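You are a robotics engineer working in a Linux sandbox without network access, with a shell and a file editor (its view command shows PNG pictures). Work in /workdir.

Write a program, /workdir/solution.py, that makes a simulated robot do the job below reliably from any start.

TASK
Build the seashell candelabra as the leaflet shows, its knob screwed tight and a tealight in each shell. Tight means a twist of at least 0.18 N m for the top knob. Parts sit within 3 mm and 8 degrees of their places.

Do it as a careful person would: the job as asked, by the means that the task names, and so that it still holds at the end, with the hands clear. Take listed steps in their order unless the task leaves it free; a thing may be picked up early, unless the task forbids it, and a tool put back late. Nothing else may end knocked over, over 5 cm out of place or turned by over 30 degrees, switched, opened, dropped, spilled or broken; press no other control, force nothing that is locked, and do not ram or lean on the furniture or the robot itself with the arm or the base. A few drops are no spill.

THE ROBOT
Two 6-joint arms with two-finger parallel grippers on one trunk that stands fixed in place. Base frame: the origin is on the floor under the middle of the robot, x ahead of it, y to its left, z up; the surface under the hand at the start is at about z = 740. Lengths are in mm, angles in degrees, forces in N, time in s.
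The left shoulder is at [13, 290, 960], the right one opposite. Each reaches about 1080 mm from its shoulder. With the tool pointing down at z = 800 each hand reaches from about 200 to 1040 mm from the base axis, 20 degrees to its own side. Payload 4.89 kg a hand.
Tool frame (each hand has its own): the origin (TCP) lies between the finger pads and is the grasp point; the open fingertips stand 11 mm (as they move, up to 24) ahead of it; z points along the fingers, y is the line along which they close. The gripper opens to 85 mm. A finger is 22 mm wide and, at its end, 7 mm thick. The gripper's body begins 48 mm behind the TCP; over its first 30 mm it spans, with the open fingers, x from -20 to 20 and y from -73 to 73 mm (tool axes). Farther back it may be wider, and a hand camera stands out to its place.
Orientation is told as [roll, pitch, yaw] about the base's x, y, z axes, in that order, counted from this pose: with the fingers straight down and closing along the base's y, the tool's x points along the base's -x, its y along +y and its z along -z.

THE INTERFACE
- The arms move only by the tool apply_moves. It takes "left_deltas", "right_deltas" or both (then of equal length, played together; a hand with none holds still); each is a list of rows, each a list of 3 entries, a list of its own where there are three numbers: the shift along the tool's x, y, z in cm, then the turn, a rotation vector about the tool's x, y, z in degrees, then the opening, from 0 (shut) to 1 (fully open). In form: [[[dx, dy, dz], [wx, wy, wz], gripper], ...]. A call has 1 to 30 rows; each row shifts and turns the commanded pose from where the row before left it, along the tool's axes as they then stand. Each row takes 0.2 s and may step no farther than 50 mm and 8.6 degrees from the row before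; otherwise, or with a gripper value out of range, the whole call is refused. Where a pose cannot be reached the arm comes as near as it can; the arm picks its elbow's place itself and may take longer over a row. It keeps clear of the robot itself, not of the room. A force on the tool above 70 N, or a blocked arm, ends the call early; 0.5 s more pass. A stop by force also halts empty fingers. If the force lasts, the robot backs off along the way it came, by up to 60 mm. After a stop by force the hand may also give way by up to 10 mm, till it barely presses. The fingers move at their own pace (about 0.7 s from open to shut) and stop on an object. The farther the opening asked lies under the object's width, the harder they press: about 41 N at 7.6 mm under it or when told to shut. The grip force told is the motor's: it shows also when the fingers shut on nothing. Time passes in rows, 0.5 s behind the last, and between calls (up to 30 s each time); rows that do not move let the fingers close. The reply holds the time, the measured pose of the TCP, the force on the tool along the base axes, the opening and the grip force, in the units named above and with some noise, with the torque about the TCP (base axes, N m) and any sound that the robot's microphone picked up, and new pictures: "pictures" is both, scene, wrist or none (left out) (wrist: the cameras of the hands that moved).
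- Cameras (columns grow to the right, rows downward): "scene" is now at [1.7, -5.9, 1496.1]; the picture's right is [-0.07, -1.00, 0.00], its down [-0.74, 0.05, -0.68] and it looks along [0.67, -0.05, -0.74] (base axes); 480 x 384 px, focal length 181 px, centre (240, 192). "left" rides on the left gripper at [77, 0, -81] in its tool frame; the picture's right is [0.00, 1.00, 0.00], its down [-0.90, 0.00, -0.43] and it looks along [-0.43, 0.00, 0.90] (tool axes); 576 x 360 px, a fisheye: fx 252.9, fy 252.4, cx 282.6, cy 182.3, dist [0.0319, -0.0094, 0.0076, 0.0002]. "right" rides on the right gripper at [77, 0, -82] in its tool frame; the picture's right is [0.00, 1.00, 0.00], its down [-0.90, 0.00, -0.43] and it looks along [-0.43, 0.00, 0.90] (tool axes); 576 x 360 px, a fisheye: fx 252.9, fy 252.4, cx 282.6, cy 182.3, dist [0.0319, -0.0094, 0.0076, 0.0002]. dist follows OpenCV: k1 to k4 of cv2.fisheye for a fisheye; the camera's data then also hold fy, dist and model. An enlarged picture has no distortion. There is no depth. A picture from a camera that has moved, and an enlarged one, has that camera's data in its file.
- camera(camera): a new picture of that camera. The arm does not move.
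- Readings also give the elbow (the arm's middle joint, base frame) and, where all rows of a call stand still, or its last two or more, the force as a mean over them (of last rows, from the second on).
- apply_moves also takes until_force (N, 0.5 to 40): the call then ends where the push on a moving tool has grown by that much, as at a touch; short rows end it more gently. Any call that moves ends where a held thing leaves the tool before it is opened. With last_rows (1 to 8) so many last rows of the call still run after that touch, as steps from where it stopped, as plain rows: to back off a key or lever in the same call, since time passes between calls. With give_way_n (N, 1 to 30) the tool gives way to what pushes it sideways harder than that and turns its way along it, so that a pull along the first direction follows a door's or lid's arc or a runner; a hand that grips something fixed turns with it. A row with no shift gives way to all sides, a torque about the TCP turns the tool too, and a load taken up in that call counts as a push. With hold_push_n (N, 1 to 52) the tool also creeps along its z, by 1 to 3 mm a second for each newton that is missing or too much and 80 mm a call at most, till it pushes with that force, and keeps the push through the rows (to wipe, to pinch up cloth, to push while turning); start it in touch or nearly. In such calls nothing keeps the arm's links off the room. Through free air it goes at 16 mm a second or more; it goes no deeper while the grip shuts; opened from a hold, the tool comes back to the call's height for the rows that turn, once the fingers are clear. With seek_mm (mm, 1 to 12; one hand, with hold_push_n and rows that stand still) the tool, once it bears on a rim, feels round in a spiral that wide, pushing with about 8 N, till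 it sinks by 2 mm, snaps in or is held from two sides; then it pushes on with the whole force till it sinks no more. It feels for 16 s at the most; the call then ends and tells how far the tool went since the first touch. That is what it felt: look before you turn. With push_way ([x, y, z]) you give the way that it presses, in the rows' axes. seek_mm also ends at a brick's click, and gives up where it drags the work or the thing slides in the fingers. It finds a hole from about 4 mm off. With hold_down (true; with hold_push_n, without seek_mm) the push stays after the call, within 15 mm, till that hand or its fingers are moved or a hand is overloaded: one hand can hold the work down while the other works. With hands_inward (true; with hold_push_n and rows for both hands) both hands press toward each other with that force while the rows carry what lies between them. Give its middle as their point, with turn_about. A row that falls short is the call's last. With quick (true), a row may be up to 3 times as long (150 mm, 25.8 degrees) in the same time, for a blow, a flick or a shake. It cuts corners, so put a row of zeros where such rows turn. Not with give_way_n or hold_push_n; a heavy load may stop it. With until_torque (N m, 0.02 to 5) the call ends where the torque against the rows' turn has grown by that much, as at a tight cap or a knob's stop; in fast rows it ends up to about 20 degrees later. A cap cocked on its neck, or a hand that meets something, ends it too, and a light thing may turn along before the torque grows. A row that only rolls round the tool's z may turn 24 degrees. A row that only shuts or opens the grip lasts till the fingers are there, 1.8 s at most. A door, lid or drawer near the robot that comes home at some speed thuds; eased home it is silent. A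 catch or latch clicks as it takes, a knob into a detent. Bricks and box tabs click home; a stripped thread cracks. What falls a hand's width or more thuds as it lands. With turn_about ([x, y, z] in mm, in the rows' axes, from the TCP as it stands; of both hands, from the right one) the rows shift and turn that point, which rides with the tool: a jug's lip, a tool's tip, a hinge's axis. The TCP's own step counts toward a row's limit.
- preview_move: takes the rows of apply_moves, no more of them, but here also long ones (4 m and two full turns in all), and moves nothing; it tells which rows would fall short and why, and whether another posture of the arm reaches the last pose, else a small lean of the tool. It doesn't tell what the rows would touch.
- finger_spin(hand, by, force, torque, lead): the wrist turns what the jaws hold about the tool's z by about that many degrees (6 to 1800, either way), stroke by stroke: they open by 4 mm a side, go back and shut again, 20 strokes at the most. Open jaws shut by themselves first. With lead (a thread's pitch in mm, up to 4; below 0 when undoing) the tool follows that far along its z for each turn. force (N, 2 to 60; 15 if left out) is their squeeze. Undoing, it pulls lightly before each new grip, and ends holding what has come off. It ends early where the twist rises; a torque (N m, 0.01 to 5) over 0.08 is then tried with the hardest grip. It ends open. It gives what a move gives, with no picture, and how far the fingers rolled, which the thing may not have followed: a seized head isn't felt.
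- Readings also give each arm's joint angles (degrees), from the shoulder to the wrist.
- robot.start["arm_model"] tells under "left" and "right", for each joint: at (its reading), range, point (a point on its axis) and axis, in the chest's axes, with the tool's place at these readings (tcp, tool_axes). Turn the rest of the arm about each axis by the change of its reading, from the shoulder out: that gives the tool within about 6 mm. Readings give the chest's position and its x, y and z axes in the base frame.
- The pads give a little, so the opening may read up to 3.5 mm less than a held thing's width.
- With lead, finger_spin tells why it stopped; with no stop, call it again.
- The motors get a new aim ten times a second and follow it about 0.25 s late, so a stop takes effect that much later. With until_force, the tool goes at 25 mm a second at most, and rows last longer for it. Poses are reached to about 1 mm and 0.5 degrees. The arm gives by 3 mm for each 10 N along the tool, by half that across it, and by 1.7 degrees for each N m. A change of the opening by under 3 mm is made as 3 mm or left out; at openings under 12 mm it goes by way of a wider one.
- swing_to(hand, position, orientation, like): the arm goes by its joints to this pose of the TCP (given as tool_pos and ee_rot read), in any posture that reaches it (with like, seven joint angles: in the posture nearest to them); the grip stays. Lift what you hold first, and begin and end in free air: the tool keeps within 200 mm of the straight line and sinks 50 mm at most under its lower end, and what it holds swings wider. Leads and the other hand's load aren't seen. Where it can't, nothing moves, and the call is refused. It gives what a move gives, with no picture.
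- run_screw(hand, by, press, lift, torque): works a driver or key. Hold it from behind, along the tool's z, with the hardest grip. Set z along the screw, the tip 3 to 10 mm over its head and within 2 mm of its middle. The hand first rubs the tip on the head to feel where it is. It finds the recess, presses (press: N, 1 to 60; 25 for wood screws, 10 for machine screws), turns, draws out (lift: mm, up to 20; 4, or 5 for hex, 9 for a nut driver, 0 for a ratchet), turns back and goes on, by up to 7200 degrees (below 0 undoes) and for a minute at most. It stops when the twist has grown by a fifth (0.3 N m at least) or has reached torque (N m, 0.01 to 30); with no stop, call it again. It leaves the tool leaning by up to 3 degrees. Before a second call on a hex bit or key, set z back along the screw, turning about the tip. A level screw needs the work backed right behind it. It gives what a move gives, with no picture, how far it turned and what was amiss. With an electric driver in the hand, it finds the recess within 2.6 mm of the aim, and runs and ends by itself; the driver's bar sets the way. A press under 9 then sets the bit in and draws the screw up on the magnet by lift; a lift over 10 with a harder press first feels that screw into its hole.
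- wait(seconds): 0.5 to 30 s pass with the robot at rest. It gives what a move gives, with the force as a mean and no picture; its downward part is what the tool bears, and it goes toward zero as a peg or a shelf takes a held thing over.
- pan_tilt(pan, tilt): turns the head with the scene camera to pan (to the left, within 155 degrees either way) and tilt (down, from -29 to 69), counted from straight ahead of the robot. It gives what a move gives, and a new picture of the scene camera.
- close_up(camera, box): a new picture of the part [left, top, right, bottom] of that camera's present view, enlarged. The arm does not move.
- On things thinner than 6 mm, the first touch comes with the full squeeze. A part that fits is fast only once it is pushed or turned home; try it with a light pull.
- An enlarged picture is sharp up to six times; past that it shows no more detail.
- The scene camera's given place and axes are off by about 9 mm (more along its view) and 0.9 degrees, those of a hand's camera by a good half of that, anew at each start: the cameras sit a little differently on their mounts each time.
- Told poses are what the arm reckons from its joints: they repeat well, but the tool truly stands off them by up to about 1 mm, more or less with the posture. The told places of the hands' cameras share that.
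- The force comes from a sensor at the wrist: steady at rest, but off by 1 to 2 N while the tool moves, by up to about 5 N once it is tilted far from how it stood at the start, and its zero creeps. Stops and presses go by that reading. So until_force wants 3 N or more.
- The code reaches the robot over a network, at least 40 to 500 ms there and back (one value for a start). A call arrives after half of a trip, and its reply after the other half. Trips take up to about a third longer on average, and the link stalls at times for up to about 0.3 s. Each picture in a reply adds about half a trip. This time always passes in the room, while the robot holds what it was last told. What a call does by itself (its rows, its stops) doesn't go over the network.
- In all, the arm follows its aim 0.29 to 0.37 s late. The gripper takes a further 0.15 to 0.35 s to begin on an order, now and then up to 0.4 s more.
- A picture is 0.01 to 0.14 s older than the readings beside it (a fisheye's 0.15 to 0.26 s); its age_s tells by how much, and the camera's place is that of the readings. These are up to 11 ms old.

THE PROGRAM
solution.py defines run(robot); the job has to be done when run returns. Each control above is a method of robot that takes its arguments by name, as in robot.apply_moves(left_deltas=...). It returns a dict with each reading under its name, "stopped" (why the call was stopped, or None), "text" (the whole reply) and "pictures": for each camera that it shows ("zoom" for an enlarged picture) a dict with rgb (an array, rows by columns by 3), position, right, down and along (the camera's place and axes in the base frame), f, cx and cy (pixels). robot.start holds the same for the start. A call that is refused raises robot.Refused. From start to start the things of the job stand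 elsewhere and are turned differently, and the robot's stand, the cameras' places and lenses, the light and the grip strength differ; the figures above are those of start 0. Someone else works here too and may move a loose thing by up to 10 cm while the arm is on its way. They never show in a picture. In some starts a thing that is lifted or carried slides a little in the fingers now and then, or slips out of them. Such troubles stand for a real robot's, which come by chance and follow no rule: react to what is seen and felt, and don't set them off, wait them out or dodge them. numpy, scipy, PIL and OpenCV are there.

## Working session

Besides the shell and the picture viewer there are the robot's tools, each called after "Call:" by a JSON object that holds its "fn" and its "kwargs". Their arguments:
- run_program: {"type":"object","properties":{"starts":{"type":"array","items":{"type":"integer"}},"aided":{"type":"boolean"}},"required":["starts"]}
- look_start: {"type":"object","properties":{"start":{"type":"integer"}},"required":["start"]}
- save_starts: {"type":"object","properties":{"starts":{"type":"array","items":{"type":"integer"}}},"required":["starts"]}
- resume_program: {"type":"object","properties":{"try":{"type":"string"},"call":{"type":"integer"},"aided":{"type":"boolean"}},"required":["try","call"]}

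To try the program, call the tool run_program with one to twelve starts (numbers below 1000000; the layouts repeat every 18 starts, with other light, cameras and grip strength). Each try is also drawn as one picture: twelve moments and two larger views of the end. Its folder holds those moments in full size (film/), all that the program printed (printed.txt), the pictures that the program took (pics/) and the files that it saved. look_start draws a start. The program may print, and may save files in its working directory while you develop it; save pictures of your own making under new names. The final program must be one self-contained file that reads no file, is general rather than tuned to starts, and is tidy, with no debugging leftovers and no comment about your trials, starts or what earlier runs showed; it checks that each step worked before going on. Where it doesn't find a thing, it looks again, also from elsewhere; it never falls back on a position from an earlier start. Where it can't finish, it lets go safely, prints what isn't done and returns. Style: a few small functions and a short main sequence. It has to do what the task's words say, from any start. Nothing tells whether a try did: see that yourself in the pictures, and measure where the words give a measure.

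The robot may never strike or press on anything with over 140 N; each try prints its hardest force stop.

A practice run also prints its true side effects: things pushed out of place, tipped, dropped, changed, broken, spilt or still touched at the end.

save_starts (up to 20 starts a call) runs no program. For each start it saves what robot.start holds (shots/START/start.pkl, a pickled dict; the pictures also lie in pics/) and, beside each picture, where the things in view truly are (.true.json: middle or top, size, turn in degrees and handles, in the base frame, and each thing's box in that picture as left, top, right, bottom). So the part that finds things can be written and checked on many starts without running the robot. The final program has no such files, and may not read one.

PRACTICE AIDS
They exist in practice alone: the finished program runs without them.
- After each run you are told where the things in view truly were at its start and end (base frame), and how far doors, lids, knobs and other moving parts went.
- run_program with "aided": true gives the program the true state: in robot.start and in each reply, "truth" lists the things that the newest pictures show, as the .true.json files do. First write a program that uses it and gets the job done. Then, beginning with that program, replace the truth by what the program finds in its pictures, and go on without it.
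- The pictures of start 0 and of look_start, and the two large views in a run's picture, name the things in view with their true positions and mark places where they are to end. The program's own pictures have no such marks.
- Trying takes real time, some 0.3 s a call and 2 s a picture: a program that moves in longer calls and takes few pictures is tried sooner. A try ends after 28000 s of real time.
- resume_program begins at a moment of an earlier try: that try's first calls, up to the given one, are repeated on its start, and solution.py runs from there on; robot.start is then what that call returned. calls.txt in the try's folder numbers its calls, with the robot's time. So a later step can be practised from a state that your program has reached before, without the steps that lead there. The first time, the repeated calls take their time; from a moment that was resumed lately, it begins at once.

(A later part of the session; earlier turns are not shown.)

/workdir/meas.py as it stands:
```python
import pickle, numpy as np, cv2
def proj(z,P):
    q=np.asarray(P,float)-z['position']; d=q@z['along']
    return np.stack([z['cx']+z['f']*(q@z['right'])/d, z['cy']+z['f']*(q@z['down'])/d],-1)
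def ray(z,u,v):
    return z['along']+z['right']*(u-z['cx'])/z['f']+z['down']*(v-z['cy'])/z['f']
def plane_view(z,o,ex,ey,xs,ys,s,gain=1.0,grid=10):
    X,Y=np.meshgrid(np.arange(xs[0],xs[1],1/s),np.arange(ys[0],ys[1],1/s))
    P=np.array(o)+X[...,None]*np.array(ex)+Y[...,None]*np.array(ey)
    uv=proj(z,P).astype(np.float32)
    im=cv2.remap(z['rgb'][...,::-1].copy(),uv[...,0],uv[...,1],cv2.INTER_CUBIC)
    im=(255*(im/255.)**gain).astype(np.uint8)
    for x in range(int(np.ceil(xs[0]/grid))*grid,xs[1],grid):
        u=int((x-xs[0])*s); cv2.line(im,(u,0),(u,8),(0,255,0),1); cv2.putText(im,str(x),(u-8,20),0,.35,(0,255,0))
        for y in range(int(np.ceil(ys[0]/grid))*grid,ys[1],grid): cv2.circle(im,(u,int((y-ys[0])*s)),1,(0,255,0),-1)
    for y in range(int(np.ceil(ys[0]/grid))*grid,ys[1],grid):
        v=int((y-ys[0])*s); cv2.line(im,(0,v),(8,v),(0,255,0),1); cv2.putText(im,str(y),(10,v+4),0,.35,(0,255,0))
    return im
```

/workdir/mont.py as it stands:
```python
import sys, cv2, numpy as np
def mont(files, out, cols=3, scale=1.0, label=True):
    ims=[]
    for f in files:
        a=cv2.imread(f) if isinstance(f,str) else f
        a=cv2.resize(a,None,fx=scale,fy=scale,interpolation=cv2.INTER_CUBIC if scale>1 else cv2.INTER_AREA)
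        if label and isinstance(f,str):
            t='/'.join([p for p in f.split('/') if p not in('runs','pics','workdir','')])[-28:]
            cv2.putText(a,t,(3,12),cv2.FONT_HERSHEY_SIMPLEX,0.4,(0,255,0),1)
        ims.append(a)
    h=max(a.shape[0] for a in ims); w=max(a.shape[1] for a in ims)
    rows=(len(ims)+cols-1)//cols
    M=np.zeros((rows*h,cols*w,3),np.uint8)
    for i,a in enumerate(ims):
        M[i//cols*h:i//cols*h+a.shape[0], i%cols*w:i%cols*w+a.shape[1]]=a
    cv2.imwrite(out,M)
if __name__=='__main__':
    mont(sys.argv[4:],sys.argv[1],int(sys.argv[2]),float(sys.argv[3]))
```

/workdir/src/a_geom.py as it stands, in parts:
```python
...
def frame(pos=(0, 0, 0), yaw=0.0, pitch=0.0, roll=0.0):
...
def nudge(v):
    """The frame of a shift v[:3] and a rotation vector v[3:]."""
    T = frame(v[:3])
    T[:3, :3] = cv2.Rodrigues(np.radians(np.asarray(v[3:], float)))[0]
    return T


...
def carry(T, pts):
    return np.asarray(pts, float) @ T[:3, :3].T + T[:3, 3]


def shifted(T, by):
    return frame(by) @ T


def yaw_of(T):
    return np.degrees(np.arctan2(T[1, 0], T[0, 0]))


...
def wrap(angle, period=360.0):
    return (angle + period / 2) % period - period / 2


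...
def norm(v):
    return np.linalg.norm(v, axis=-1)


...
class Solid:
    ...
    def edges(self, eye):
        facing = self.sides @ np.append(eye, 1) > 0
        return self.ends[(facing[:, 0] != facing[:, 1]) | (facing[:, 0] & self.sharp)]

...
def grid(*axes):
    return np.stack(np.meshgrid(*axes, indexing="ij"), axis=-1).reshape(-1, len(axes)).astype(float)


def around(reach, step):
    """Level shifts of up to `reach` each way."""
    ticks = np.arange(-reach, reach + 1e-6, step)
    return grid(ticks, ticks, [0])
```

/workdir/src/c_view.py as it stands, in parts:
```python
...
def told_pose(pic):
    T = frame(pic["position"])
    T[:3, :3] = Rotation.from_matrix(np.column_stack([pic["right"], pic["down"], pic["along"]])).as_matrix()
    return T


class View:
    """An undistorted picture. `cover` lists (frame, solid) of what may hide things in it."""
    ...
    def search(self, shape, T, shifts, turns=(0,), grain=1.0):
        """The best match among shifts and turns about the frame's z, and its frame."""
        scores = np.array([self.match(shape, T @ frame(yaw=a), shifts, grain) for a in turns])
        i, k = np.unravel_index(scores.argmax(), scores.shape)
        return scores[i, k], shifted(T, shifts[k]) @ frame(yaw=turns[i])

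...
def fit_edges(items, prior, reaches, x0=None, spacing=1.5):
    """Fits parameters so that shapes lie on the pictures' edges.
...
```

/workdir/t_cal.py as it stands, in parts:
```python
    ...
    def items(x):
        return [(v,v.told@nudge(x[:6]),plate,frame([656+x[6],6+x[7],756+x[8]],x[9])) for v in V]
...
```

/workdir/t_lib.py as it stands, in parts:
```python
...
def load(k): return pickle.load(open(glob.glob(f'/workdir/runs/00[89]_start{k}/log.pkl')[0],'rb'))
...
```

```bash
cd /workdir && cat src/c_view.py t_lib.py tmp/c1.py tmp/r2.py
```

```text
# ---------------------------------------------------------------- pictures and edge fitting

def slopes(image):
    image = cv2.GaussianBlur(image, (0, 0), 0.9)
    return [cv2.Sobel(image, -1, *d, scale=1 / 8) for d in ((1, 0), (0, 1))]


def told_pose(pic):
    T = frame(pic["position"])
    T[:3, :3] = Rotation.from_matrix(np.column_stack([pic["right"], pic["down"], pic["along"]])).as_matrix()
    return T


class View:
    """An undistorted picture. `cover` lists (frame, solid) of what may hide things in it."""

    def __init__(self, pic, pose, cover=()):
        self.f, self.centre = pic["f"], np.array([pic["cx"], pic["cy"]]) - 0.5
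        self.rgb, self.size = pic["rgb"], np.array(pic["rgb"].shape[1::-1])
        self.pose, self.cover = pose, list(cover)
        level = self.rgb.astype(np.float32) + 12
        self.log, self.slope, self.maps = np.log(level), slopes(level), {}
        self.level = cv2.GaussianBlur(level, (0, 0), 4)

    def project(self, pts, pose=None):
        q = carry(inv(self.pose if pose is None else pose), pts)
        return self.centre + self.f * q[..., :2] / np.maximum(q[..., 2:], 1e-3)

    def inside(self, px):
        return np.all((px >= 2) & (px < self.size - 3), axis=-1)

    def sees(self, pts):
        seen = self.inside(self.project(pts))
        for F, solid in self.cover:
            back = inv(F)
            seen[seen] = ~solid.hides(carry(back, self.pose[:3, 3]), carry(back, pts[seen]))
        return seen

    def px_per_mm(self, point):
        return self.f / max(carry(inv(self.pose), point)[2], 1)

    def edges(self, shape, T, spacing):
        """The shape's visible edge points (in its own frame), their pixels, normals and share of all."""
        pts, along = shape.outline(carry(inv(T), self.pose[:3, 3]), spacing)
        seen = self.sees(carry(T, pts))
        pts, along = pts[seen], along[seen]
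        px = self.project(carry(T, pts))
        tangent = self.project(carry(T, pts + 0.1 * along)) - px
        return pts, px, tangent[:, ::-1] * [1, -1] / (norm(tangent)[:, None] + 1e-9), seen.sum() / max(len(seen), 1)

    def clarity(self, shrink):
        """For eight directions, how clear an edge lies at or next to each pixel of the shrunk picture."""
        if shrink not in self.maps:
            gx, gy = slopes(cv2.resize(self.log, None, fx=1 / shrink, fy=1 / shrink, interpolation=cv2.INTER_AREA))
            g = np.array([norm(gx * np.cos(a) + gy * np.sin(a)) for a in np.arange(8) * np.pi / 8], np.float32)
            g = np.maximum(g - 1.5 * np.roll(g, 4, axis=0) - 0.004, 0)
            self.maps[shrink] = np.array([cv2.GaussianBlur(m / (m + 0.02), (0, 0), 0.7) for m in g])
        return self.maps[shrink]

    def match(self, shape, T, shifts=np.zeros((1, 3)), grain=1.0):
        """How well (0 to 1) the shape lies on edges at each of the shifts, to about `grain` mm."""
        pts, _, normal, share = self.edges(shape, T, 2.5 * grain)
        if len(pts) == 0:
            return np.zeros(len(shifts))
        shrink = 1.4 ** max(round(np.log(grain * self.px_per_mm(T[:3, 3])) / np.log(1.4)), 0)
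        maps = self.clarity(shrink)
        px = ((self.project(carry(T, pts) + shifts[:, None]) + 0.5) / shrink).astype(int)
        way = np.round(np.arctan2(normal[:, 1], normal[:, 0]) * 8 / np.pi).astype(int) % 8
        hits = maps[way, np.clip(px[..., 1], 0, maps.shape[1] - 1), np.clip(px[..., 0], 0, maps.shape[2] - 1)]
        return hits.mean(axis=1) * min(share / 0.5, 1)

    def search(self, shape, T, shifts, turns=(0,), grain=1.0):
        """The best match among shifts and turns about the frame's z, and its frame."""
        scores = np.array([self.match(shape, T @ frame(yaw=a), shifts, grain) for a in turns])
        i, k = np.unravel_index(scores.argmax(), scores.shape)
        return scores[i, k], shifted(T, shifts[k]) @ frame(yaw=turns[i])

    def snap(self, px, normal, reach):
        """For each pixel, the offset along its normal to the best edge within reach, and if there is one."""
        if len(px) == 0:
            return np.zeros(0), np.zeros(0, bool)
        t = np.arange(-np.ceil(reach) - 1, np.ceil(reach) + 1.1, 0.5)
        line = (px[:, None] + t[:, None] * normal[:, None]).astype(np.float32)
        gx, gy, level = (cv2.remap(g, line[..., 0], line[..., 1], cv2.INTER_LINEAR) for g in (*self.slope, self.level))
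        g = norm((gx * normal[:, :1, None] + gy * normal[:, 1:, None]) / level.mean(axis=1, keepdims=True))
        g = ndimage.gaussian_filter1d(g, 1.0, axis=1)
        a, b, c = g[:, :-2], g[:, 1:-1], g[:, 2:]
        worth = np.where((b >= a) & (b > c) & (b > FAINTEST_EDGE), np.sqrt(b), 0) * np.exp(-(t[1:-1] / reach) ** 2)
        rows, k = np.arange(len(px)), worth.argmax(axis=1)
        a, b, c = a[rows, k], b[rows, k], c[rows, k]
        return t[k + 1] + 0.25 * (a - c) / np.minimum(a - 2 * b + c, -1e-9), worth[rows, k] > 0


FAINTEST_EDGE = 0.012


def fit_edges(items, prior, reaches, x0=None, spacing=1.5):
    """Fits parameters so that shapes lie on the pictures' edges.

    items(x) lists (view, camera pose, shape, frame); prior is how far each parameter may stray;
    reaches are the search widths in mm. Returns the parameters and the share of edges that match.
    """
    prior = np.asarray(prior, float)
    x = np.zeros(len(prior)) if x0 is None else np.array(x0, float)
    for reach in reaches:
        marks, widths, total = [], [], 0
        for view, pose, shape, T in items(x):
            view.pose = pose
            pts, px, normal, _ = view.edges(shape, T, spacing)
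            width = max(reach * view.px_per_mm(T[:3, 3]), 1.5)
            offset, found = view.snap(px, normal, width)
            marks.append((pts[found], (px + offset[:, None] * normal)[found], normal[found]))
            widths.append(np.full(found.sum(), width))
            total += len(pts)
        widths = np.concatenate(widths)

        def misses(x):
            return np.concatenate([np.sum((view.project(carry(T, pts), pose) - px) * normal, axis=1)
                                   for (view, pose, _, T), (pts, px, normal) in zip(items(x), marks)]) / widths

        miss = misses(x)
        J = np.column_stack([(misses(x + d) - miss) / 0.01 for d in 0.01 * np.eye(len(x))])
        step = np.zeros(len(x))
        for scale in (1.0, 0.6, 0.4, 0.3, 0.3):
            w = 1 / (scale ** 2 + (miss + J @ step) ** 2)
            step = -np.linalg.solve(J.T * w @ J + np.diag(prior ** -2), J.T * w @ miss + x / prior ** 2)
        x = x + step
    return x, np.sum(np.abs(miss + J @ step) < 0.6) / max(total, 20)
import pickle,sys,time,glob
for f in sorted(glob.glob('/workdir/src/[a-f]_*.py')): exec(compile(open(f).read(),f,'exec'))
from mont import mont
from meas import plane_view
np.set_printoptions(precision=2,suppress=True,linewidth=200)
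N=frame([77,0,-81.3])@frame(pitch=-25.5)@frame(yaw=90)
def load(k): return pickle.load(open(glob.glob(f'/workdir/runs/00[89]_start{k}/log.pkl')[0],'rb'))
def mk(entry,mount=N,op=None):
    z,(p,R)=entry
    tool=frame(p); tool[:3,:3]=R
    v=View(z,tool@mount); v.tool=tool
    if op is not None:
        v.pads,rest=finger_shapes(op); v.cover=[(tool,s) for s in rest]
    return v
def draw(view,shape,T,sp=1.5,g=0.6,im=None,col=(0,255,0)):
    if im is None: im=(255*(view.rgb[...,::-1]/255.)**g).astype(np.uint8).copy()
    pts,px,n,_=view.edges(shape,T,sp)
    for p in px: cv2.circle(im,(int(p[0]*8),int(p[1]*8)),6,col,-1,cv2.LINE_AA,3)
    return im
def pv(v,*a,**k):
    z=dict(rgb=v.rgb,f=v.f,cx=v.centre[0],cy=v.centre[1],position=v.pose[:3,3],right=v.pose[:3,0],down=v.pose[:3,1],along=v.pose[:3,2])
    return plane_view(z,*a,**k)
import sys; sys.path.insert(0,'/workdir')
from t_lib import *
def calib(views,B):
    shifts=grid(np.arange(-20,21,2),np.arange(-16,17,2),np.arange(-24,25,2))
    score=sum(v.match(v.pads,v.tool,shifts@v.tool[:3,:3].T,grain=1.2) for v in views)
    M=shifted(N,-shifts[score.argmax()])
    x,q=fit_edges(lambda x:[(v,v.tool@M@nudge(x),v.pads,v.tool) for v in views],[3,3,3,.1,.1,.1],(1.5,1,.7))
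    M=M@nudge(x)
    s,B=views[0].search(BASE,B,around(30,2.5),np.arange(-6,7,2),grain=2.5)
    x,q2=fit_edges(lambda x:[(v,v.tool@M@nudge(x[:6]),shape,T) for v in views for shape,T in ((v.pads,v.tool),(BASE,B@frame([*x[6:8],0],x[8])))],[3,3,3,.3,.3,.3,5,5,3],(5,4,3,2,1.5,1,1,.7,.7))
    return M@nudge(x[:6]),B@frame([*x[6:8],0],x[8]),(score.max()/3,q,s,q2)
if __name__=='__main__':
  out={}; ims=[]
  for k in range(18):
    L=load(k); b=[t for t in L['truth'] if t['name']=='candelabra base'][0]
    for h in ('left','right'):
        t0=time.time()
        views=[mk(L[f'{h}_cal{i}'],op=L[f'{h}_cal{i}_op']) for i in range(3)]
        B0=frame([b['centre'][0]+12,b['centre'][1]-15,740],b['yaw']+2)
        M,B,q=calib(views,B0); D=inv(N)@M
        out[k,h]=M
        print(k,h,'mount',D[:3,3],Rotation.from_matrix(D[:3,:3]).as_rotvec(degrees=True),'base err',B[:2,3]-b['centre'][:2],round(wrap(yaw_of(B)-b['yaw']),1),np.array(q),round(time.time()-t0,1))
        if k in (0,) : ims+=[draw(v,v.pads,v.tool,im=draw(v,BASE,B,3)) for v in views]
  pickle.dump(out,open('tmp/mounts.pkl','wb')); mont(ims,'tmp/a.png',3,1)
import sys; sys.path.insert(0,'/workdir')
from t_lib import *
Hd=pickle.load(open('tmp/heads.pkl','rb')); ims=[]
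def line(a,b): return Shape([],[np.array([[a,b]],float)],floor=-9)
LX=line([-1,0,0],[1,0,0])
def rect(w,h): return Shape([],[loop(np.array([[0,-w/2,0],[0,w/2,0],[0,w/2,h],[0,-w/2,h]],float))],floor=-9)
for k in range(18):
    L=load(k); C=told_pose(L['scene'])@nudge(Hd[k])
    v=View(L['scene'],C); vs=[v]+[View(L[f'tile{i}{j}'],C) for i in (0,1) for j in range(3)]
    top=Shape([],[loop(np.array([[-390,-550,0],[390,-550,0],[390,550,0],[-390,550,0]],float))],floor=-9)
    s,T=v.search(top,frame([720,0,740]),around(200,6),(-3,0,3),6)
    S=lambda x:np.diag([1+x[3]/780,1+x[4]/1100,1,1])
    x,q=fit_edges(lambda x:[(u,C,top,T@frame([*x[:2],0],x[2])@S(x)) for u in vs],[10,10,2,20,20],(12,8,5,3),spacing=10)
    T=T@frame([*x[:2],0],x[2])
    board=rect(420,297); best=max([v.search(board,frame([T[0,3]+190,0,740],a,15),around(150,5),(0,),5) for a in range(-12,13,3)],key=lambda r:r[0])
    F=lambda y:frame(best[1][:3,3]+[*y[:2],0],yaw_of(best[1])+y[2],15+y[3])@np.diag([1,1+y[4]/420,1+y[5]/297,1])
    y,q2=fit_edges(lambda y:[(u,C,board,F(y)) for u in vs],[15,15,3,10,20,20],(12,8,5,3,2),spacing=8)
    print(k,'table',T[:2,3],round(yaw_of(T),1),x[3:],round(s,2),round(q,2),'| leaflet',(inv(T)@F(y))[:2,3],round(yaw_of(F(y)),1),y[3:],round(best[0],2),round(q2,2))
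    if k in (0,3,6): ims.append(cv2.resize(draw(v,board,F(y),10,im=draw(v,top,T,15,1))[40:300,90:400],None,fx=2,fy=2))
mont(ims,'tmp/a.png',3,1)
```

```bash
cd /workdir && cat phys.py solution.py
```

```text
import pickle
exec(open('/workdir/src/a_geom.py').read())
np.set_printoptions(precision=1,suppress=True,linewidth=200)
R0=np.diag([-1.,1,-1])
def angles(T):
    y,p,r=Rotation.from_matrix(T[:3,:3]@R0).as_euler('ZYX',degrees=True)
    return np.array([y,p,r])
def build(pos,a):
    T=frame(pos,*a); T[:3,:3]=T[:3,:3]@R0; return T
def tip(op): return -33+np.sqrt(57.15**2-(op/2-6.3)**2)
class H:
    def __init__(s,robot,side,log):
        s.robot,s.side,s.g,s.log=robot,side,1.0,log; s.read(robot.start)
    def read(s,r):
        s.r=r; s.T=build(r[s.side+'_tool_pos'],r[s.side+'_ee_rot'][::-1]); s.op=r[s.side+'_opening']
        s.F=np.array(r.get(s.side+'_mean force',r[s.side+'_force'])); s.M=np.array(r[s.side+'_moment'])
        return r
    def rows(s,T,step=45,turn=8):
        a0,a1=angles(s.T),angles(T)
        n=int(max(1,np.ceil(norm(T[:3,3]-s.T[:3,3])/step),np.ceil(norm(a1-a0)/turn)))
        Ts=[build(s.T[:3,3]+(T[:3,3]-s.T[:3,3])*k/n,a0+(a1-a0)*k/n) for k in range(n+1)]
        out=[]
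        for A,B in zip(Ts,Ts[1:]):
            D=inv(A)@B
            out.append([(D[:3,3]/10).tolist(),Rotation.from_matrix(D[:3,:3]).as_rotvec(degrees=True).tolist(),s.g])
        return out
    def go(s,T,step=45,still=0,**kw):
        rows=s.rows(T,step)+[[[0,0,0],[0,0,0],s.g]]*still
        for i in range(0,len(rows),30):
            s.read(s.robot.apply_moves(**{s.side+'_deltas':rows[i:i+30]},**kw))
            if s.r['stopped']: print('  stopped:',s.r['stopped']); break
        return s.r
    def settle(s,T):
        for _ in range(3): s.go(T,still=2)
    def grip(s,w):
        s.g=float(np.clip(w/85,0,1)); s.read(s.robot.apply_moves(**{s.side+'_deltas':[[[0,0,0],[0,0,0],s.g]]*4}))
    def rest(s): s.read(s.robot.wait(seconds=0.6))
    def say(s,tag): print(tag,'pos',s.T[:3,3],'ang',angles(s.T),'F',s.F,'M',np.round(s.M*1000),'op',s.op,s.r[s.side+'_finger_force'])
    def shot(s,name,box=(170,110,396,336)):
        r=s.robot.close_up(camera=s.side,box=list(box)); z=r['pictures']['zoom']
        s.log[name]=(z,(s.T[:3,3].copy(),s.T[:3,:3].copy())); s.log[name+'_op']=s.op; s.log[name+'_truth']=r.get('truth')
        cv2.imwrite(name+'.png',z['rgb'][...,::-1]); pickle.dump(s.log,open('log.pkl','wb'))
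        return r
def at(p,yaw,tilt,c):
    T=tool_frame(p,yaw,tilt); T[:3,3]-=T[:3,:3]@np.array(c,float); return T
import sys; sys.path.insert(0,'/workdir')
from phys import *
B=np.array([656.,6.3,740])
def shell(h,P,syaw,out,z,tag,y1,y2,off=(0,0),w=50):
    h.g=72/85
    G=tool_frame([*P,740+10+tip(56)],y1,0)
    h.go(shifted(G,[0,0,220])); h.go(shifted(G,[0,0,60]),still=3); h.shot(tag+'_look',(200,130,366,296)); h.settle(G); h.shot(tag+'_pre'); h.grip(w); h.say(tag+' grip'); h.shot(tag+'_grip')
    h.go(shifted(G,[0,0,220]),still=3); h.say(tag+' up')
    T=tool_frame(B+85*heading(out)+[*off,z+10+tip(56)],y2,0)
    h.go(shifted(T,[0,0,1000-T[2,3]])); h.go(shifted(T,[0,0,30]));h.settle(shifted(T,[0,0,14])); h.shot(tag+'_over')
    F0=h.F
    for d in (10,8,6.5,5,3.5,2,1,0,-1,-2):
        h.go(shifted(T,[0,0,d]),still=3); print(tag,d,h.T[:3,3],h.F-F0)
        if h.F[2]-F0[2]>9: break
    h.shot(tag+'_down'); h.go(shifted(h.T,[0,0,1])); h.grip(68); h.go(shifted(h.T,[0,0,40]),still=3); h.shot(tag+'_after'); h.go(shifted(h.T,[0,0,1000-h.T[2,3]]))
def light(h,P,out,z,tag,y1,y2,w=35,off=(0,0)):
    h.g=52/85
    G=tool_frame([*P,740+9+tip(38)],y1,0)
    h.go(shifted(G,[0,0,220])); h.go(shifted(G,[0,0,30])); h.settle(G); h.grip(w); h.say(tag+' grip'); h.shot(tag+'_grip')
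    h.go(shifted(G,[0,0,220]),still=3); h.say(tag+' up')
    T=tool_frame(B+85*heading(out)+[*off,z+9+tip(38)],y2,0)
    h.go(shifted(T,[0,0,1000-T[2,3]])); h.go(shifted(T,[0,0,40]));h.settle(shifted(T,[0,0,25])); h.shot(tag+'_over')
    F0=h.F
    for d in (20,17,15,14,13,12,11,10,9,8):
        h.go(shifted(T,[0,0,d]),still=3); print(tag,d,h.T[:3,3],h.F-F0)
        if h.F[2]-F0[2]>4: break
    h.shot(tag+'_down'); h.go(shifted(h.T,[0,0,1])); h.grip(44); h.go(shifted(h.T,[0,0,40]),still=3); h.shot(tag+'_after'); h.go(shifted(h.T,[0,0,1000-h.T[2,3]]))
def run(robot):
    log={}; L=H(robot,'left',log); R=H(robot,'right',log)
    L.go(tool_frame([656,100,1100],0,0)); L.go(tool_frame([400,300,1230],0,0))
    h=R
    shell(h,(586,-157),52,-90,92,'s1',-128,90)
    shell(h,(777,-132),124,90,162,'s2',-56,-90,w=0)
    light(h,(706,-254),-90,92,'t1',30,90)
    light(h,(772,-345),90,162,'t2',0,-90,w=0)
    print(h.shot('x')['truth'])
```

```bash
cd /workdir && cat > tmp/p0.py <<'E'
import sys; sys.path.insert(0,'/workdir')
from t_lib import *
L=load(0); st=L['start']
print(st.keys())
for h in ('left','right'):
    m=st['arm_model'][h]
    for k,v in m.items(): print(h,k,np.round(np.array(v,float),3).tolist() if k!='slides' else v)
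print(st['left_joint angles'],st['left_tool_pos'],st['left_ee_rot'],st['chest position'],st['chest axes'])
for t in L['truth']: print(t)
for k in range(18):
    L=load(k); print(k, L['start']['chest position'], [(t['name'][:10].replace(' ','_'),int(t['centre'][0]),int(t['centre'][1])) for t in L['truth'] if 'base' in t['name']])
E
python3 tmp/p0.py; cat tmp/stack_test.py | head -70
```

```text
dict_keys(['stopped', 'text', 'time_s', 'left_tool_pos', 'left_ee_rot', 'left_force', 'left_moment', 'left_opening', 'left_finger_force', 'left_joint angles', 'left_elbow', 'right_tool_pos', 'right_ee_rot', 'right_force', 'right_moment', 'right_opening', 'right_finger_force', 'right_joint angles', 'right_elbow', 'chest position', 'chest axes', 'head pan, tilt', 'truth', 'arm_model'])
left at [20.07, 11.72, 0.0, 88.36, 100.1, 90.03, 19.99]
left range [[-170.0, 170.0], [-95.0, 112.0], [0.0, 0.0], [2.0, 164.0], [-66.0, 273.0], [-170.0, 170.0], [-175.0, 175.0]]
left point [[60.0, 420.0, 0.0], [12.7, 290.4, 0.0], [12.7, 290.4, 0.0], [138.7, 383.8, 416.1], [501.2, 251.4, 347.6], [457.6, 132.1, 347.6], [551.6, 97.8, 247.6]]
left axis [[0.0, 0.0, -1.0], [0.343, 0.939, 0.0], [0.0, 0.0, 0.0], [0.343, 0.939, 0.0], [-0.343, -0.939, 0.0], [0.939, -0.343, 0.0], [-0.001, -0.0, 1.0]]
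left slides [False, False, False, False, False, False, False]
left tcp [551.7, 97.8, 105.6]
left tool_axes [[-1.0, 0.001, -0.001], [0.001, 1.0, 0.0], [0.001, 0.0, -1.0]]
right at [-8.61, -9.42, 0.0, 112.26, 102.8, 89.97, -8.59]
right range [[-170.0, 170.0], [-95.0, 112.0], [0.0, 0.0], [2.0, 164.0], [-66.0, 273.0], [-170.0, 170.0], [-175.0, 175.0]]
right point [[60.0, -420.0, 0.0], [80.7, -283.6, 0.0], [80.7, -283.6, 0.0], [-7.8, -402.7, 419.3], [370.1, -459.9, 332.2], [389.2, -334.3, 332.2], [488.0, -349.2, 232.1]]
right axis [[0.0, 0.0, 1.0], [0.15, 0.989, 0.0], [0.0, 0.0, 0.0], [0.15, 0.989, 0.0], [-0.15, -0.989, 0.0], [-0.989, 0.15, 0.001], [-0.001, 0.001, -1.0]]
right slides [False, False, False, False, False, False, False]
right tcp [487.9, -349.1, 90.0]
right tool_axes [[-1.0, 0.0, 0.001], [0.0, 1.0, 0.001], [-0.001, 0.001, -1.0]]
[20.1, 11.7, 0.0, 88.4, 100.1, 90.0, 20.0] [551.6, 97.8, 1065.4] [0.0, 0.0, -0.1] [-0.1, -0.1, 960.1] [[1.0, 0.0, 0.0], [0.0, 1.0, 0.0], [0.0, 0.0, 1.0]]
{'name': 'candelabra base', 'centre': [656.0, 6.0, 826.0], 'size': [150.0, 150.0, 173.0], 'yaw': 0.0, 'tilt': 0, 'foot_top_z': [740.0, 913.0]}
{'name': 'spacer bead', 'centre': [556.0, 167.0, 750.0], 'size': [29.0, 29.0, 20.0], 'yaw': -53.0, 'tilt': 0, 'foot_top_z': [740.0, 760.0]}
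{'name': 'driftwood arm', 'centre': [857.0, -35.0, 751.0], 'size': [114.0, 30.0, 23.0], 'yaw': -15.0, 'tilt': 0, 'foot_top_z': [740.0, 763.0]}
{'name': 'shell dish', 'centre': [1047.0, -491.0, 750.0], 'size': [54.0, 56.0, 20.0], 'yaw': -57.0, 'tilt': 0, 'foot_top_z': [740.0, 760.0]}
{'name': 'tealight', 'centre': [706.0, -254.0, 748.0], 'size': [38.0, 38.0, 16.0], 'yaw': 144.0, 'tilt': 0, 'foot_top_z': [740.0, 756.0]}
{'name': 'spacer bead', 'centre': [764.0, 431.0, 750.0], 'size': [29.0, 29.0, 20.0], 'yaw': 131.0, 'tilt': 0, 'foot_top_z': [740.0, 760.0]}
{'name': 'driftwood arm', 'centre': [827.0, 213.0, 751.0], 'size': [114.0, 30.0, 23.0], 'yaw': -109.0, 'tilt': 0, 'foot_top_z': [740.0, 763.0]}
{'name': 'shell dish', 'centre': [586.0, -157.0, 750.0], 'size': [54.0, 56.0, 20.0], 'yaw': 52.0, 'tilt': 0, 'foot_top_z': [740.0, 760.0]}
{'name': 'tealight', 'centre': [770.0, -474.0, 748.0], 'size': [38.0, 38.0, 16.0], 'yaw': -143.0, 'tilt': 0, 'foot_top_z': [740.0, 756.0]}
{'name': 'spacer bead', 'centre': [660.0, 215.0, 750.0], 'size': [29.0, 29.0, 20.0], 'yaw': -68.0, 'tilt': 0, 'foot_top_z': [740.0, 760.0]}
{'name': 'driftwood arm', 'centre': [730.0, 321.0, 751.0], 'size': [114.0, 30.0, 23.0], 'yaw': -161.0, 'tilt': 0, 'foot_top_z': [740.0, 763.0]}
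{'name': 'shell dish', 'centre': [887.0, -446.0, 750.0], 'size': [54.0, 56.0, 20.0], 'yaw': 94.0, 'tilt': 0, 'foot_top_z': [740.0, 760.0]}
{'name': 'spacer bead', 'centre': [838.0, 37.0, 750.0], 'size': [29.0, 29.0, 20.0], 'yaw': 72.0, 'tilt': 0, 'foot_top_z': [740.0, 760.0]}
{'name': 'driftwood arm', 'centre': [893.0, 369.0, 751.0], 'size': [114.0, 30.0, 23.0], 'yaw': 117.0, 'tilt': 0, 'foot_top_z': [740.0, 763.0]}
{'name': 'shell dish', 'centre': [777.0, -132.0, 750.0], 'size': [54.0, 56.0, 20.0], 'yaw': 124.0, 'tilt': 0, 'foot_top_z': [740.0, 760.0]}
{'name': 'tealight', 'centre': [772.0, -345.0, 748.0], 'size': [38.0, 38.0, 16.0], 'yaw': 12.0, 'tilt': 0, 'foot_top_z': [740.0, 756.0]}
{'name': 'tealight', 'centre': [854.0, -123.0, 748.0], 'size': [38.0, 38.0, 16.0], 'yaw': -102.0, 'tilt': 0, 'foot_top_z': [740.0, 756.0]}
0 [-0.1, -0.1, 960.1] [('candelabra', 656, 6)]
1 [0.0, 0.0, 960.1] [('candelabra', 678, -26)]
2 [0.0, -0.1, 960.1] [('candelabra', 553, -87)]
3 [-0.0, 0.1, 960.1] [('candelabra', 860, 11)]
4 [-0.2, 0.0, 959.9] [('candelabra', 616, -110)]
5 [0.0, -0.0, 959.9] [('candelabra', 835, 29)]
6 [-0.0, -0.0, 960.1] [('candelabra', 635, -25)]
7 [0.2, -0.1, 960.1] [('candelabra', 394, -36)]
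8 [0.2, 0.1, 960.0] [('candelabra', 605, -13)]
9 [-0.1, -0.2, 960.1] [('candelabra', 654, -16)]
10 [0.1, -0.1, 960.0] [('candelabra', 726, -73)]
11 [0.0, -0.1, 959.9] [('candelabra', 790, 55)]
12 [0.0, 0.1, 959.8] [('candelabra', 742, -121)]
13 [0.2, -0.1, 960.0] [('candelabra', 807, -14)]
14 [0.1, 0.2, 960.1] [('candelabra', 783, -1)]
15 [0.1, -0.2, 959.8] [('candelabra', 582, -100)]
16 [-0.0, 0.1, 959.9] [('candelabra', 462, -15)]
17 [-0.1, 0.1, 960.0] [('candelabra', 744, -27)]
import sys; sys.path.insert(0,'/workdir')
from phys import *
B=np.array([656.,6,740])
def feel(h,T,tag,depths):
    h.go(T,still=3); F0=h.F.copy(); T=T.copy()
    for d in depths:
        h.go(shifted(T,[0,0,-d]),still=3); F=h.F-F0
        print(tag,d,h.T[:3,3],F)
        if norm(F[:2])>1.2:
            T=shifted(T,np.r_[F[:2]/norm(F[:2])*min(0.3+0.15*norm(F[:2]),1),0])
        if F[2]>12: break
    return T
def seat(h,T,d,tag,f=6):
    h.go(shifted(T,[0,0,-d+6]),step=20,until_force=10); h.rest(); h.say(tag+' near')
    h.go(shifted(T,[0,0,-d-4]),step=2,until_force=f); h.rest(); h.say(tag+' seat')
def now(h,name,P):
    h.go(tool_frame([P[0],P[1],970],angles(h.T)[0],0)); h.go(tool_frame([P[0],P[1],930],angles(h.T)[0],0))
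    ts=[t for t in h.shot('t')['truth'] if t['name']==name and t['centre'][2]<760]
    t=min(ts,key=lambda t:norm(np.array(t['centre'][:2])-P)); print('now',t['centre'],P); return t['centre'][:2],t['yaw']
def bead(h,P,yaw,yaw2,z,tag,off=(0,0)):
    c=[4.5,0,tip(29)-5.6]; P,_=now(h,'spacer bead',P)
    G=at([*P,750],yaw,40,c)
    h.g=45/85; h.go(shifted(G,[0,0,230])); h.go(shifted(G,[0,0,30])); h.settle(G); h.grip(0); h.say(tag+' grip')
    h.go(shifted(G,[0,0,200]))
    T=at(B+[*off,173+10+5],yaw2,40,c); h.go(shifted(T,[0,0,15])); h.settle(T)
    T=feel(h,T,tag,[15,19,20.5,22,23.5,25,26.5,28,31,35])
    seat(h,T,178-z,tag)
    h.grip(40); h.go(shifted(h.T,[0,0,0])@frame([0,0,-40])); h.go(shifted(h.T,[0,0,1000-h.T[2,3]]))
def arm(h,C,ayaw,out,z,tag,y1,y2,off=(0,0),tilt=20,s=35):
    C,a2=now(h,'driftwood arm',C); y1+=wrap(a2-ayaw); ayaw=a2
    hole=np.array([*C,740])-42*heading(ayaw)
    c=[3*(tilt>0),0,tip(16)-6.3]
    G=at(hole+s*heading(ayaw)+[0,0,9],y1,tilt,c)
    h.g=35/85; h.go(shifted(G,[0,0,230])); h.go(shifted(G,[0,0,30])); h.settle(G); h.grip(0); h.say(tag+' grip')
    h.go(shifted(G,[0,0,200]))
    T=at(B+[*off,173+5+9]+s*heading(out),y2,tilt,c); h.go(shifted(T,[0,0,15])); h.settle(T); h.shot(tag+'_over')
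    T=feel(h,T,tag,[15,19,20.5,22,23.5,25,26.5]+([28,31,35] if z<130 else []))
    seat(h,T,178-z,tag)
    h.grip(30); h.go(h.T@frame([0,0,-40])); h.go(shifted(h.T,[0,0,1000-h.T[2,3]]))
def run(robot):
    log={}; L=H(robot,'left',log); R=H(robot,'right',log)
    R.go(tool_frame([400,-300,1230]))
    bead(L,(556,167),-10,-30,22,'b1')
    arm(L,(730,321),-161,180,42,'a1',19,0)
    bead(L,(660,215),-20,-60,57,'b2')
    arm(L,(827,213),-109,-90,77,'a2',71,90)
    bead(L,(764,431),0,-60,92,'b3')
    arm(L,(893,369),117,0,112,'a3',-63,-179.5)
    L.go(tool_frame([700,100,1000],-90,20))
    bead(L,(838,37),-90,-60,127,'b4')
    arm(L,(857,-35),-15,90,147,'a4',-15,90,tilt=0)
    L.go(tool_frame([750,100,1000],0,0)); L.g=50/85
    L.go(tool_frame([812,99,860],0,0),still=3); L.shot('knob',(200,100,380,280))
    L.go(tool_frame([730,40,1000],-90,0)); L.go(tool_frame([656,-70,990],-90,35),still=3);  L.shot('stack',(150,20,410,280)); L.go(tool_frame([730,40,1000],-90,0));L.go(tool_frame([750,100,1000],0,0))
```

View /workdir/start0/pics/000_scene.png

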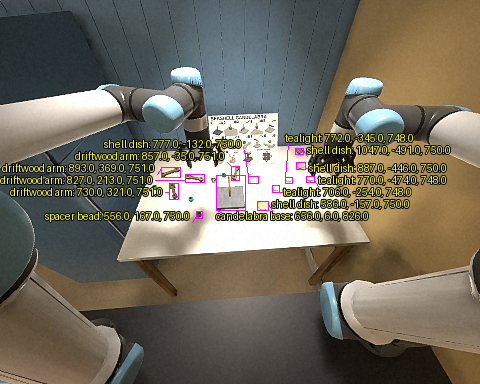

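```bash
cd /workdir && cat > tmp/h1.py <<'E'
import sys; sys.path.insert(0,'/workdir')
from t_lib import *
Hd=pickle.load(open('tmp/heads.pkl','rb')); out={}
for k in range(18):
    L=load(k); b=[t for t in L['truth'] if t['name']=='candelabra base'][0]
    B=frame([*b['centre'][:2],740],b['yaw'])
    C0=told_pose(L['scene']); t0=time.time()
    v=View(L['scene'],C0)
    best=max((v.search(BASE,frame([x,y,740]),around(60,4),np.arange(-45,45,7.5),4) for x,y,_ in grid(np.arange(380,960,120),np.arange(-240,250,120),[0])),key=lambda r:r[0])
    t1=time.time()-t0
    vs=[View(L[f'tile{i}{j}'],C0) for i in (0,1) for j in range(3)]
    u=max(vs,key=lambda u:u.edges(BASE,B,3)[3])
    s,F=u.search(BASE,B,around(30,2),(-2,0,2),2)
    C=shifted(C0,B[:3,3]-F[:3,3])
    x,q=fit_edges(lambda x:[(u,C@nudge(x),BASE,B) for u in vs],[6,6,12,.6,.6,.6],(5,4,3,2,1.5,1.5))
    C=C@nudge(x); Ct=C0@nudge(Hd[k]); out[k]=C
    errs=[]
    for t in L['truth']:
        p=np.array(t['centre']); d=carry(C@inv(Ct),p)-C[:3,3]; errs.append(norm(C[:3,3]+d*(p[2]-C[2,3])/d[2]-p))
    P=np.array([t['centre'][:2] for t in L['truth']]); D=norm(P[:,None]-P)+1e3*np.eye(len(P))
    print(k,'coarse',round(best[0],2),best[1][:2,3]-B[:2,3],round(wrap(yaw_of(best[1])-b['yaw'],90)),round(t1,1),'fit',round(s,2),round(q,2),'err mean/max',np.round([np.mean(errs),max(errs)],1),'min gap',D.min().round())
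pickle.dump(out,open('tmp/heads2.pkl','wb'))
E
python3 tmp/h1.py
```

```text
0 coarse 0.65 [-12.  -2.] 0 1.3 fit 0.85 0.99 err mean/max [2.2 4.2] min gap 74.0
1 coarse 0.63 [-38.  -2.] -3 1.2 fit 0.69 0.78 err mean/max [12.2 28.3] min gap 108.0
2 coarse 0.74 [-1. -5.] -2 1.2 fit 0.85 0.98 err mean/max [1.9 3.3] min gap 76.0
3 coarse 0.63 [16.  9.] 2 1.2 fit 0.78 0.81 err mean/max [2.5 3.8] min gap 92.0
4 coarse 0.67 [ -8. -14.] 0 1.4 fit 0.81 0.89 err mean/max [1.1 2.8] min gap 76.0
5 coarse 0.59 [ 1. 15.] 6 1.4 fit 0.83 0.92 err mean/max [1.7 3.6] min gap 82.0
6 coarse 0.69 [ 13. -15.] -2 1.4 fit 0.84 0.99 err mean/max [1.3 3.2] min gap 66.0
7 coarse 0.73 [ -2. -20.] -1 1.3 fit 0.8 0.95 err mean/max [2.7 4.5] min gap 75.0
8 coarse 0.7 [ 11. -11.] -3 1.3 fit 0.84 0.97 err mean/max [2.5 4.8] min gap 59.0
9 coarse 0.59 [-14.  -4.] 4 1.4 fit 0.79 0.98 err mean/max [2.5 4.5] min gap 77.0
10 coarse 0.69 [-14.   5.] -3 1.4 fit 0.83 0.98 err mean/max [1.3 2.4] min gap 83.0
11 coarse 0.61 [-14. -19.] 0 1.4 fit 0.79 0.82 err mean/max [2.9 4.5] min gap 86.0
12 coarse 0.66 [6. 1.] 1 1.4 fit 0.78 0.93 err mean/max [1.1 1.8] min gap 66.0
13 coarse 0.63 [9. 6.] 0 1.4 fit 0.78 0.83 err mean/max [2.7 5.2] min gap 54.0
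14 coarse 0.6 [-11.  13.] 1 1.3 fit 0.81 0.96 err mean/max [2.3 4.4] min gap 76.0
15 coarse 0.71 [14.  4.] 2 1.3 fit 0.79 0.98 err mean/max [1.4 3.2] min gap 68.0
16 coarse 0.71 [-14.   3.] -3 1.3 fit 0.82 0.79 err mean/max [1.9 2.9] min gap 63.0
17 coarse 0.67 [20. 23.] 0 1.2 fit 0.8 0.92 err mean/max [2.1 3.4] min gap 73.0
```

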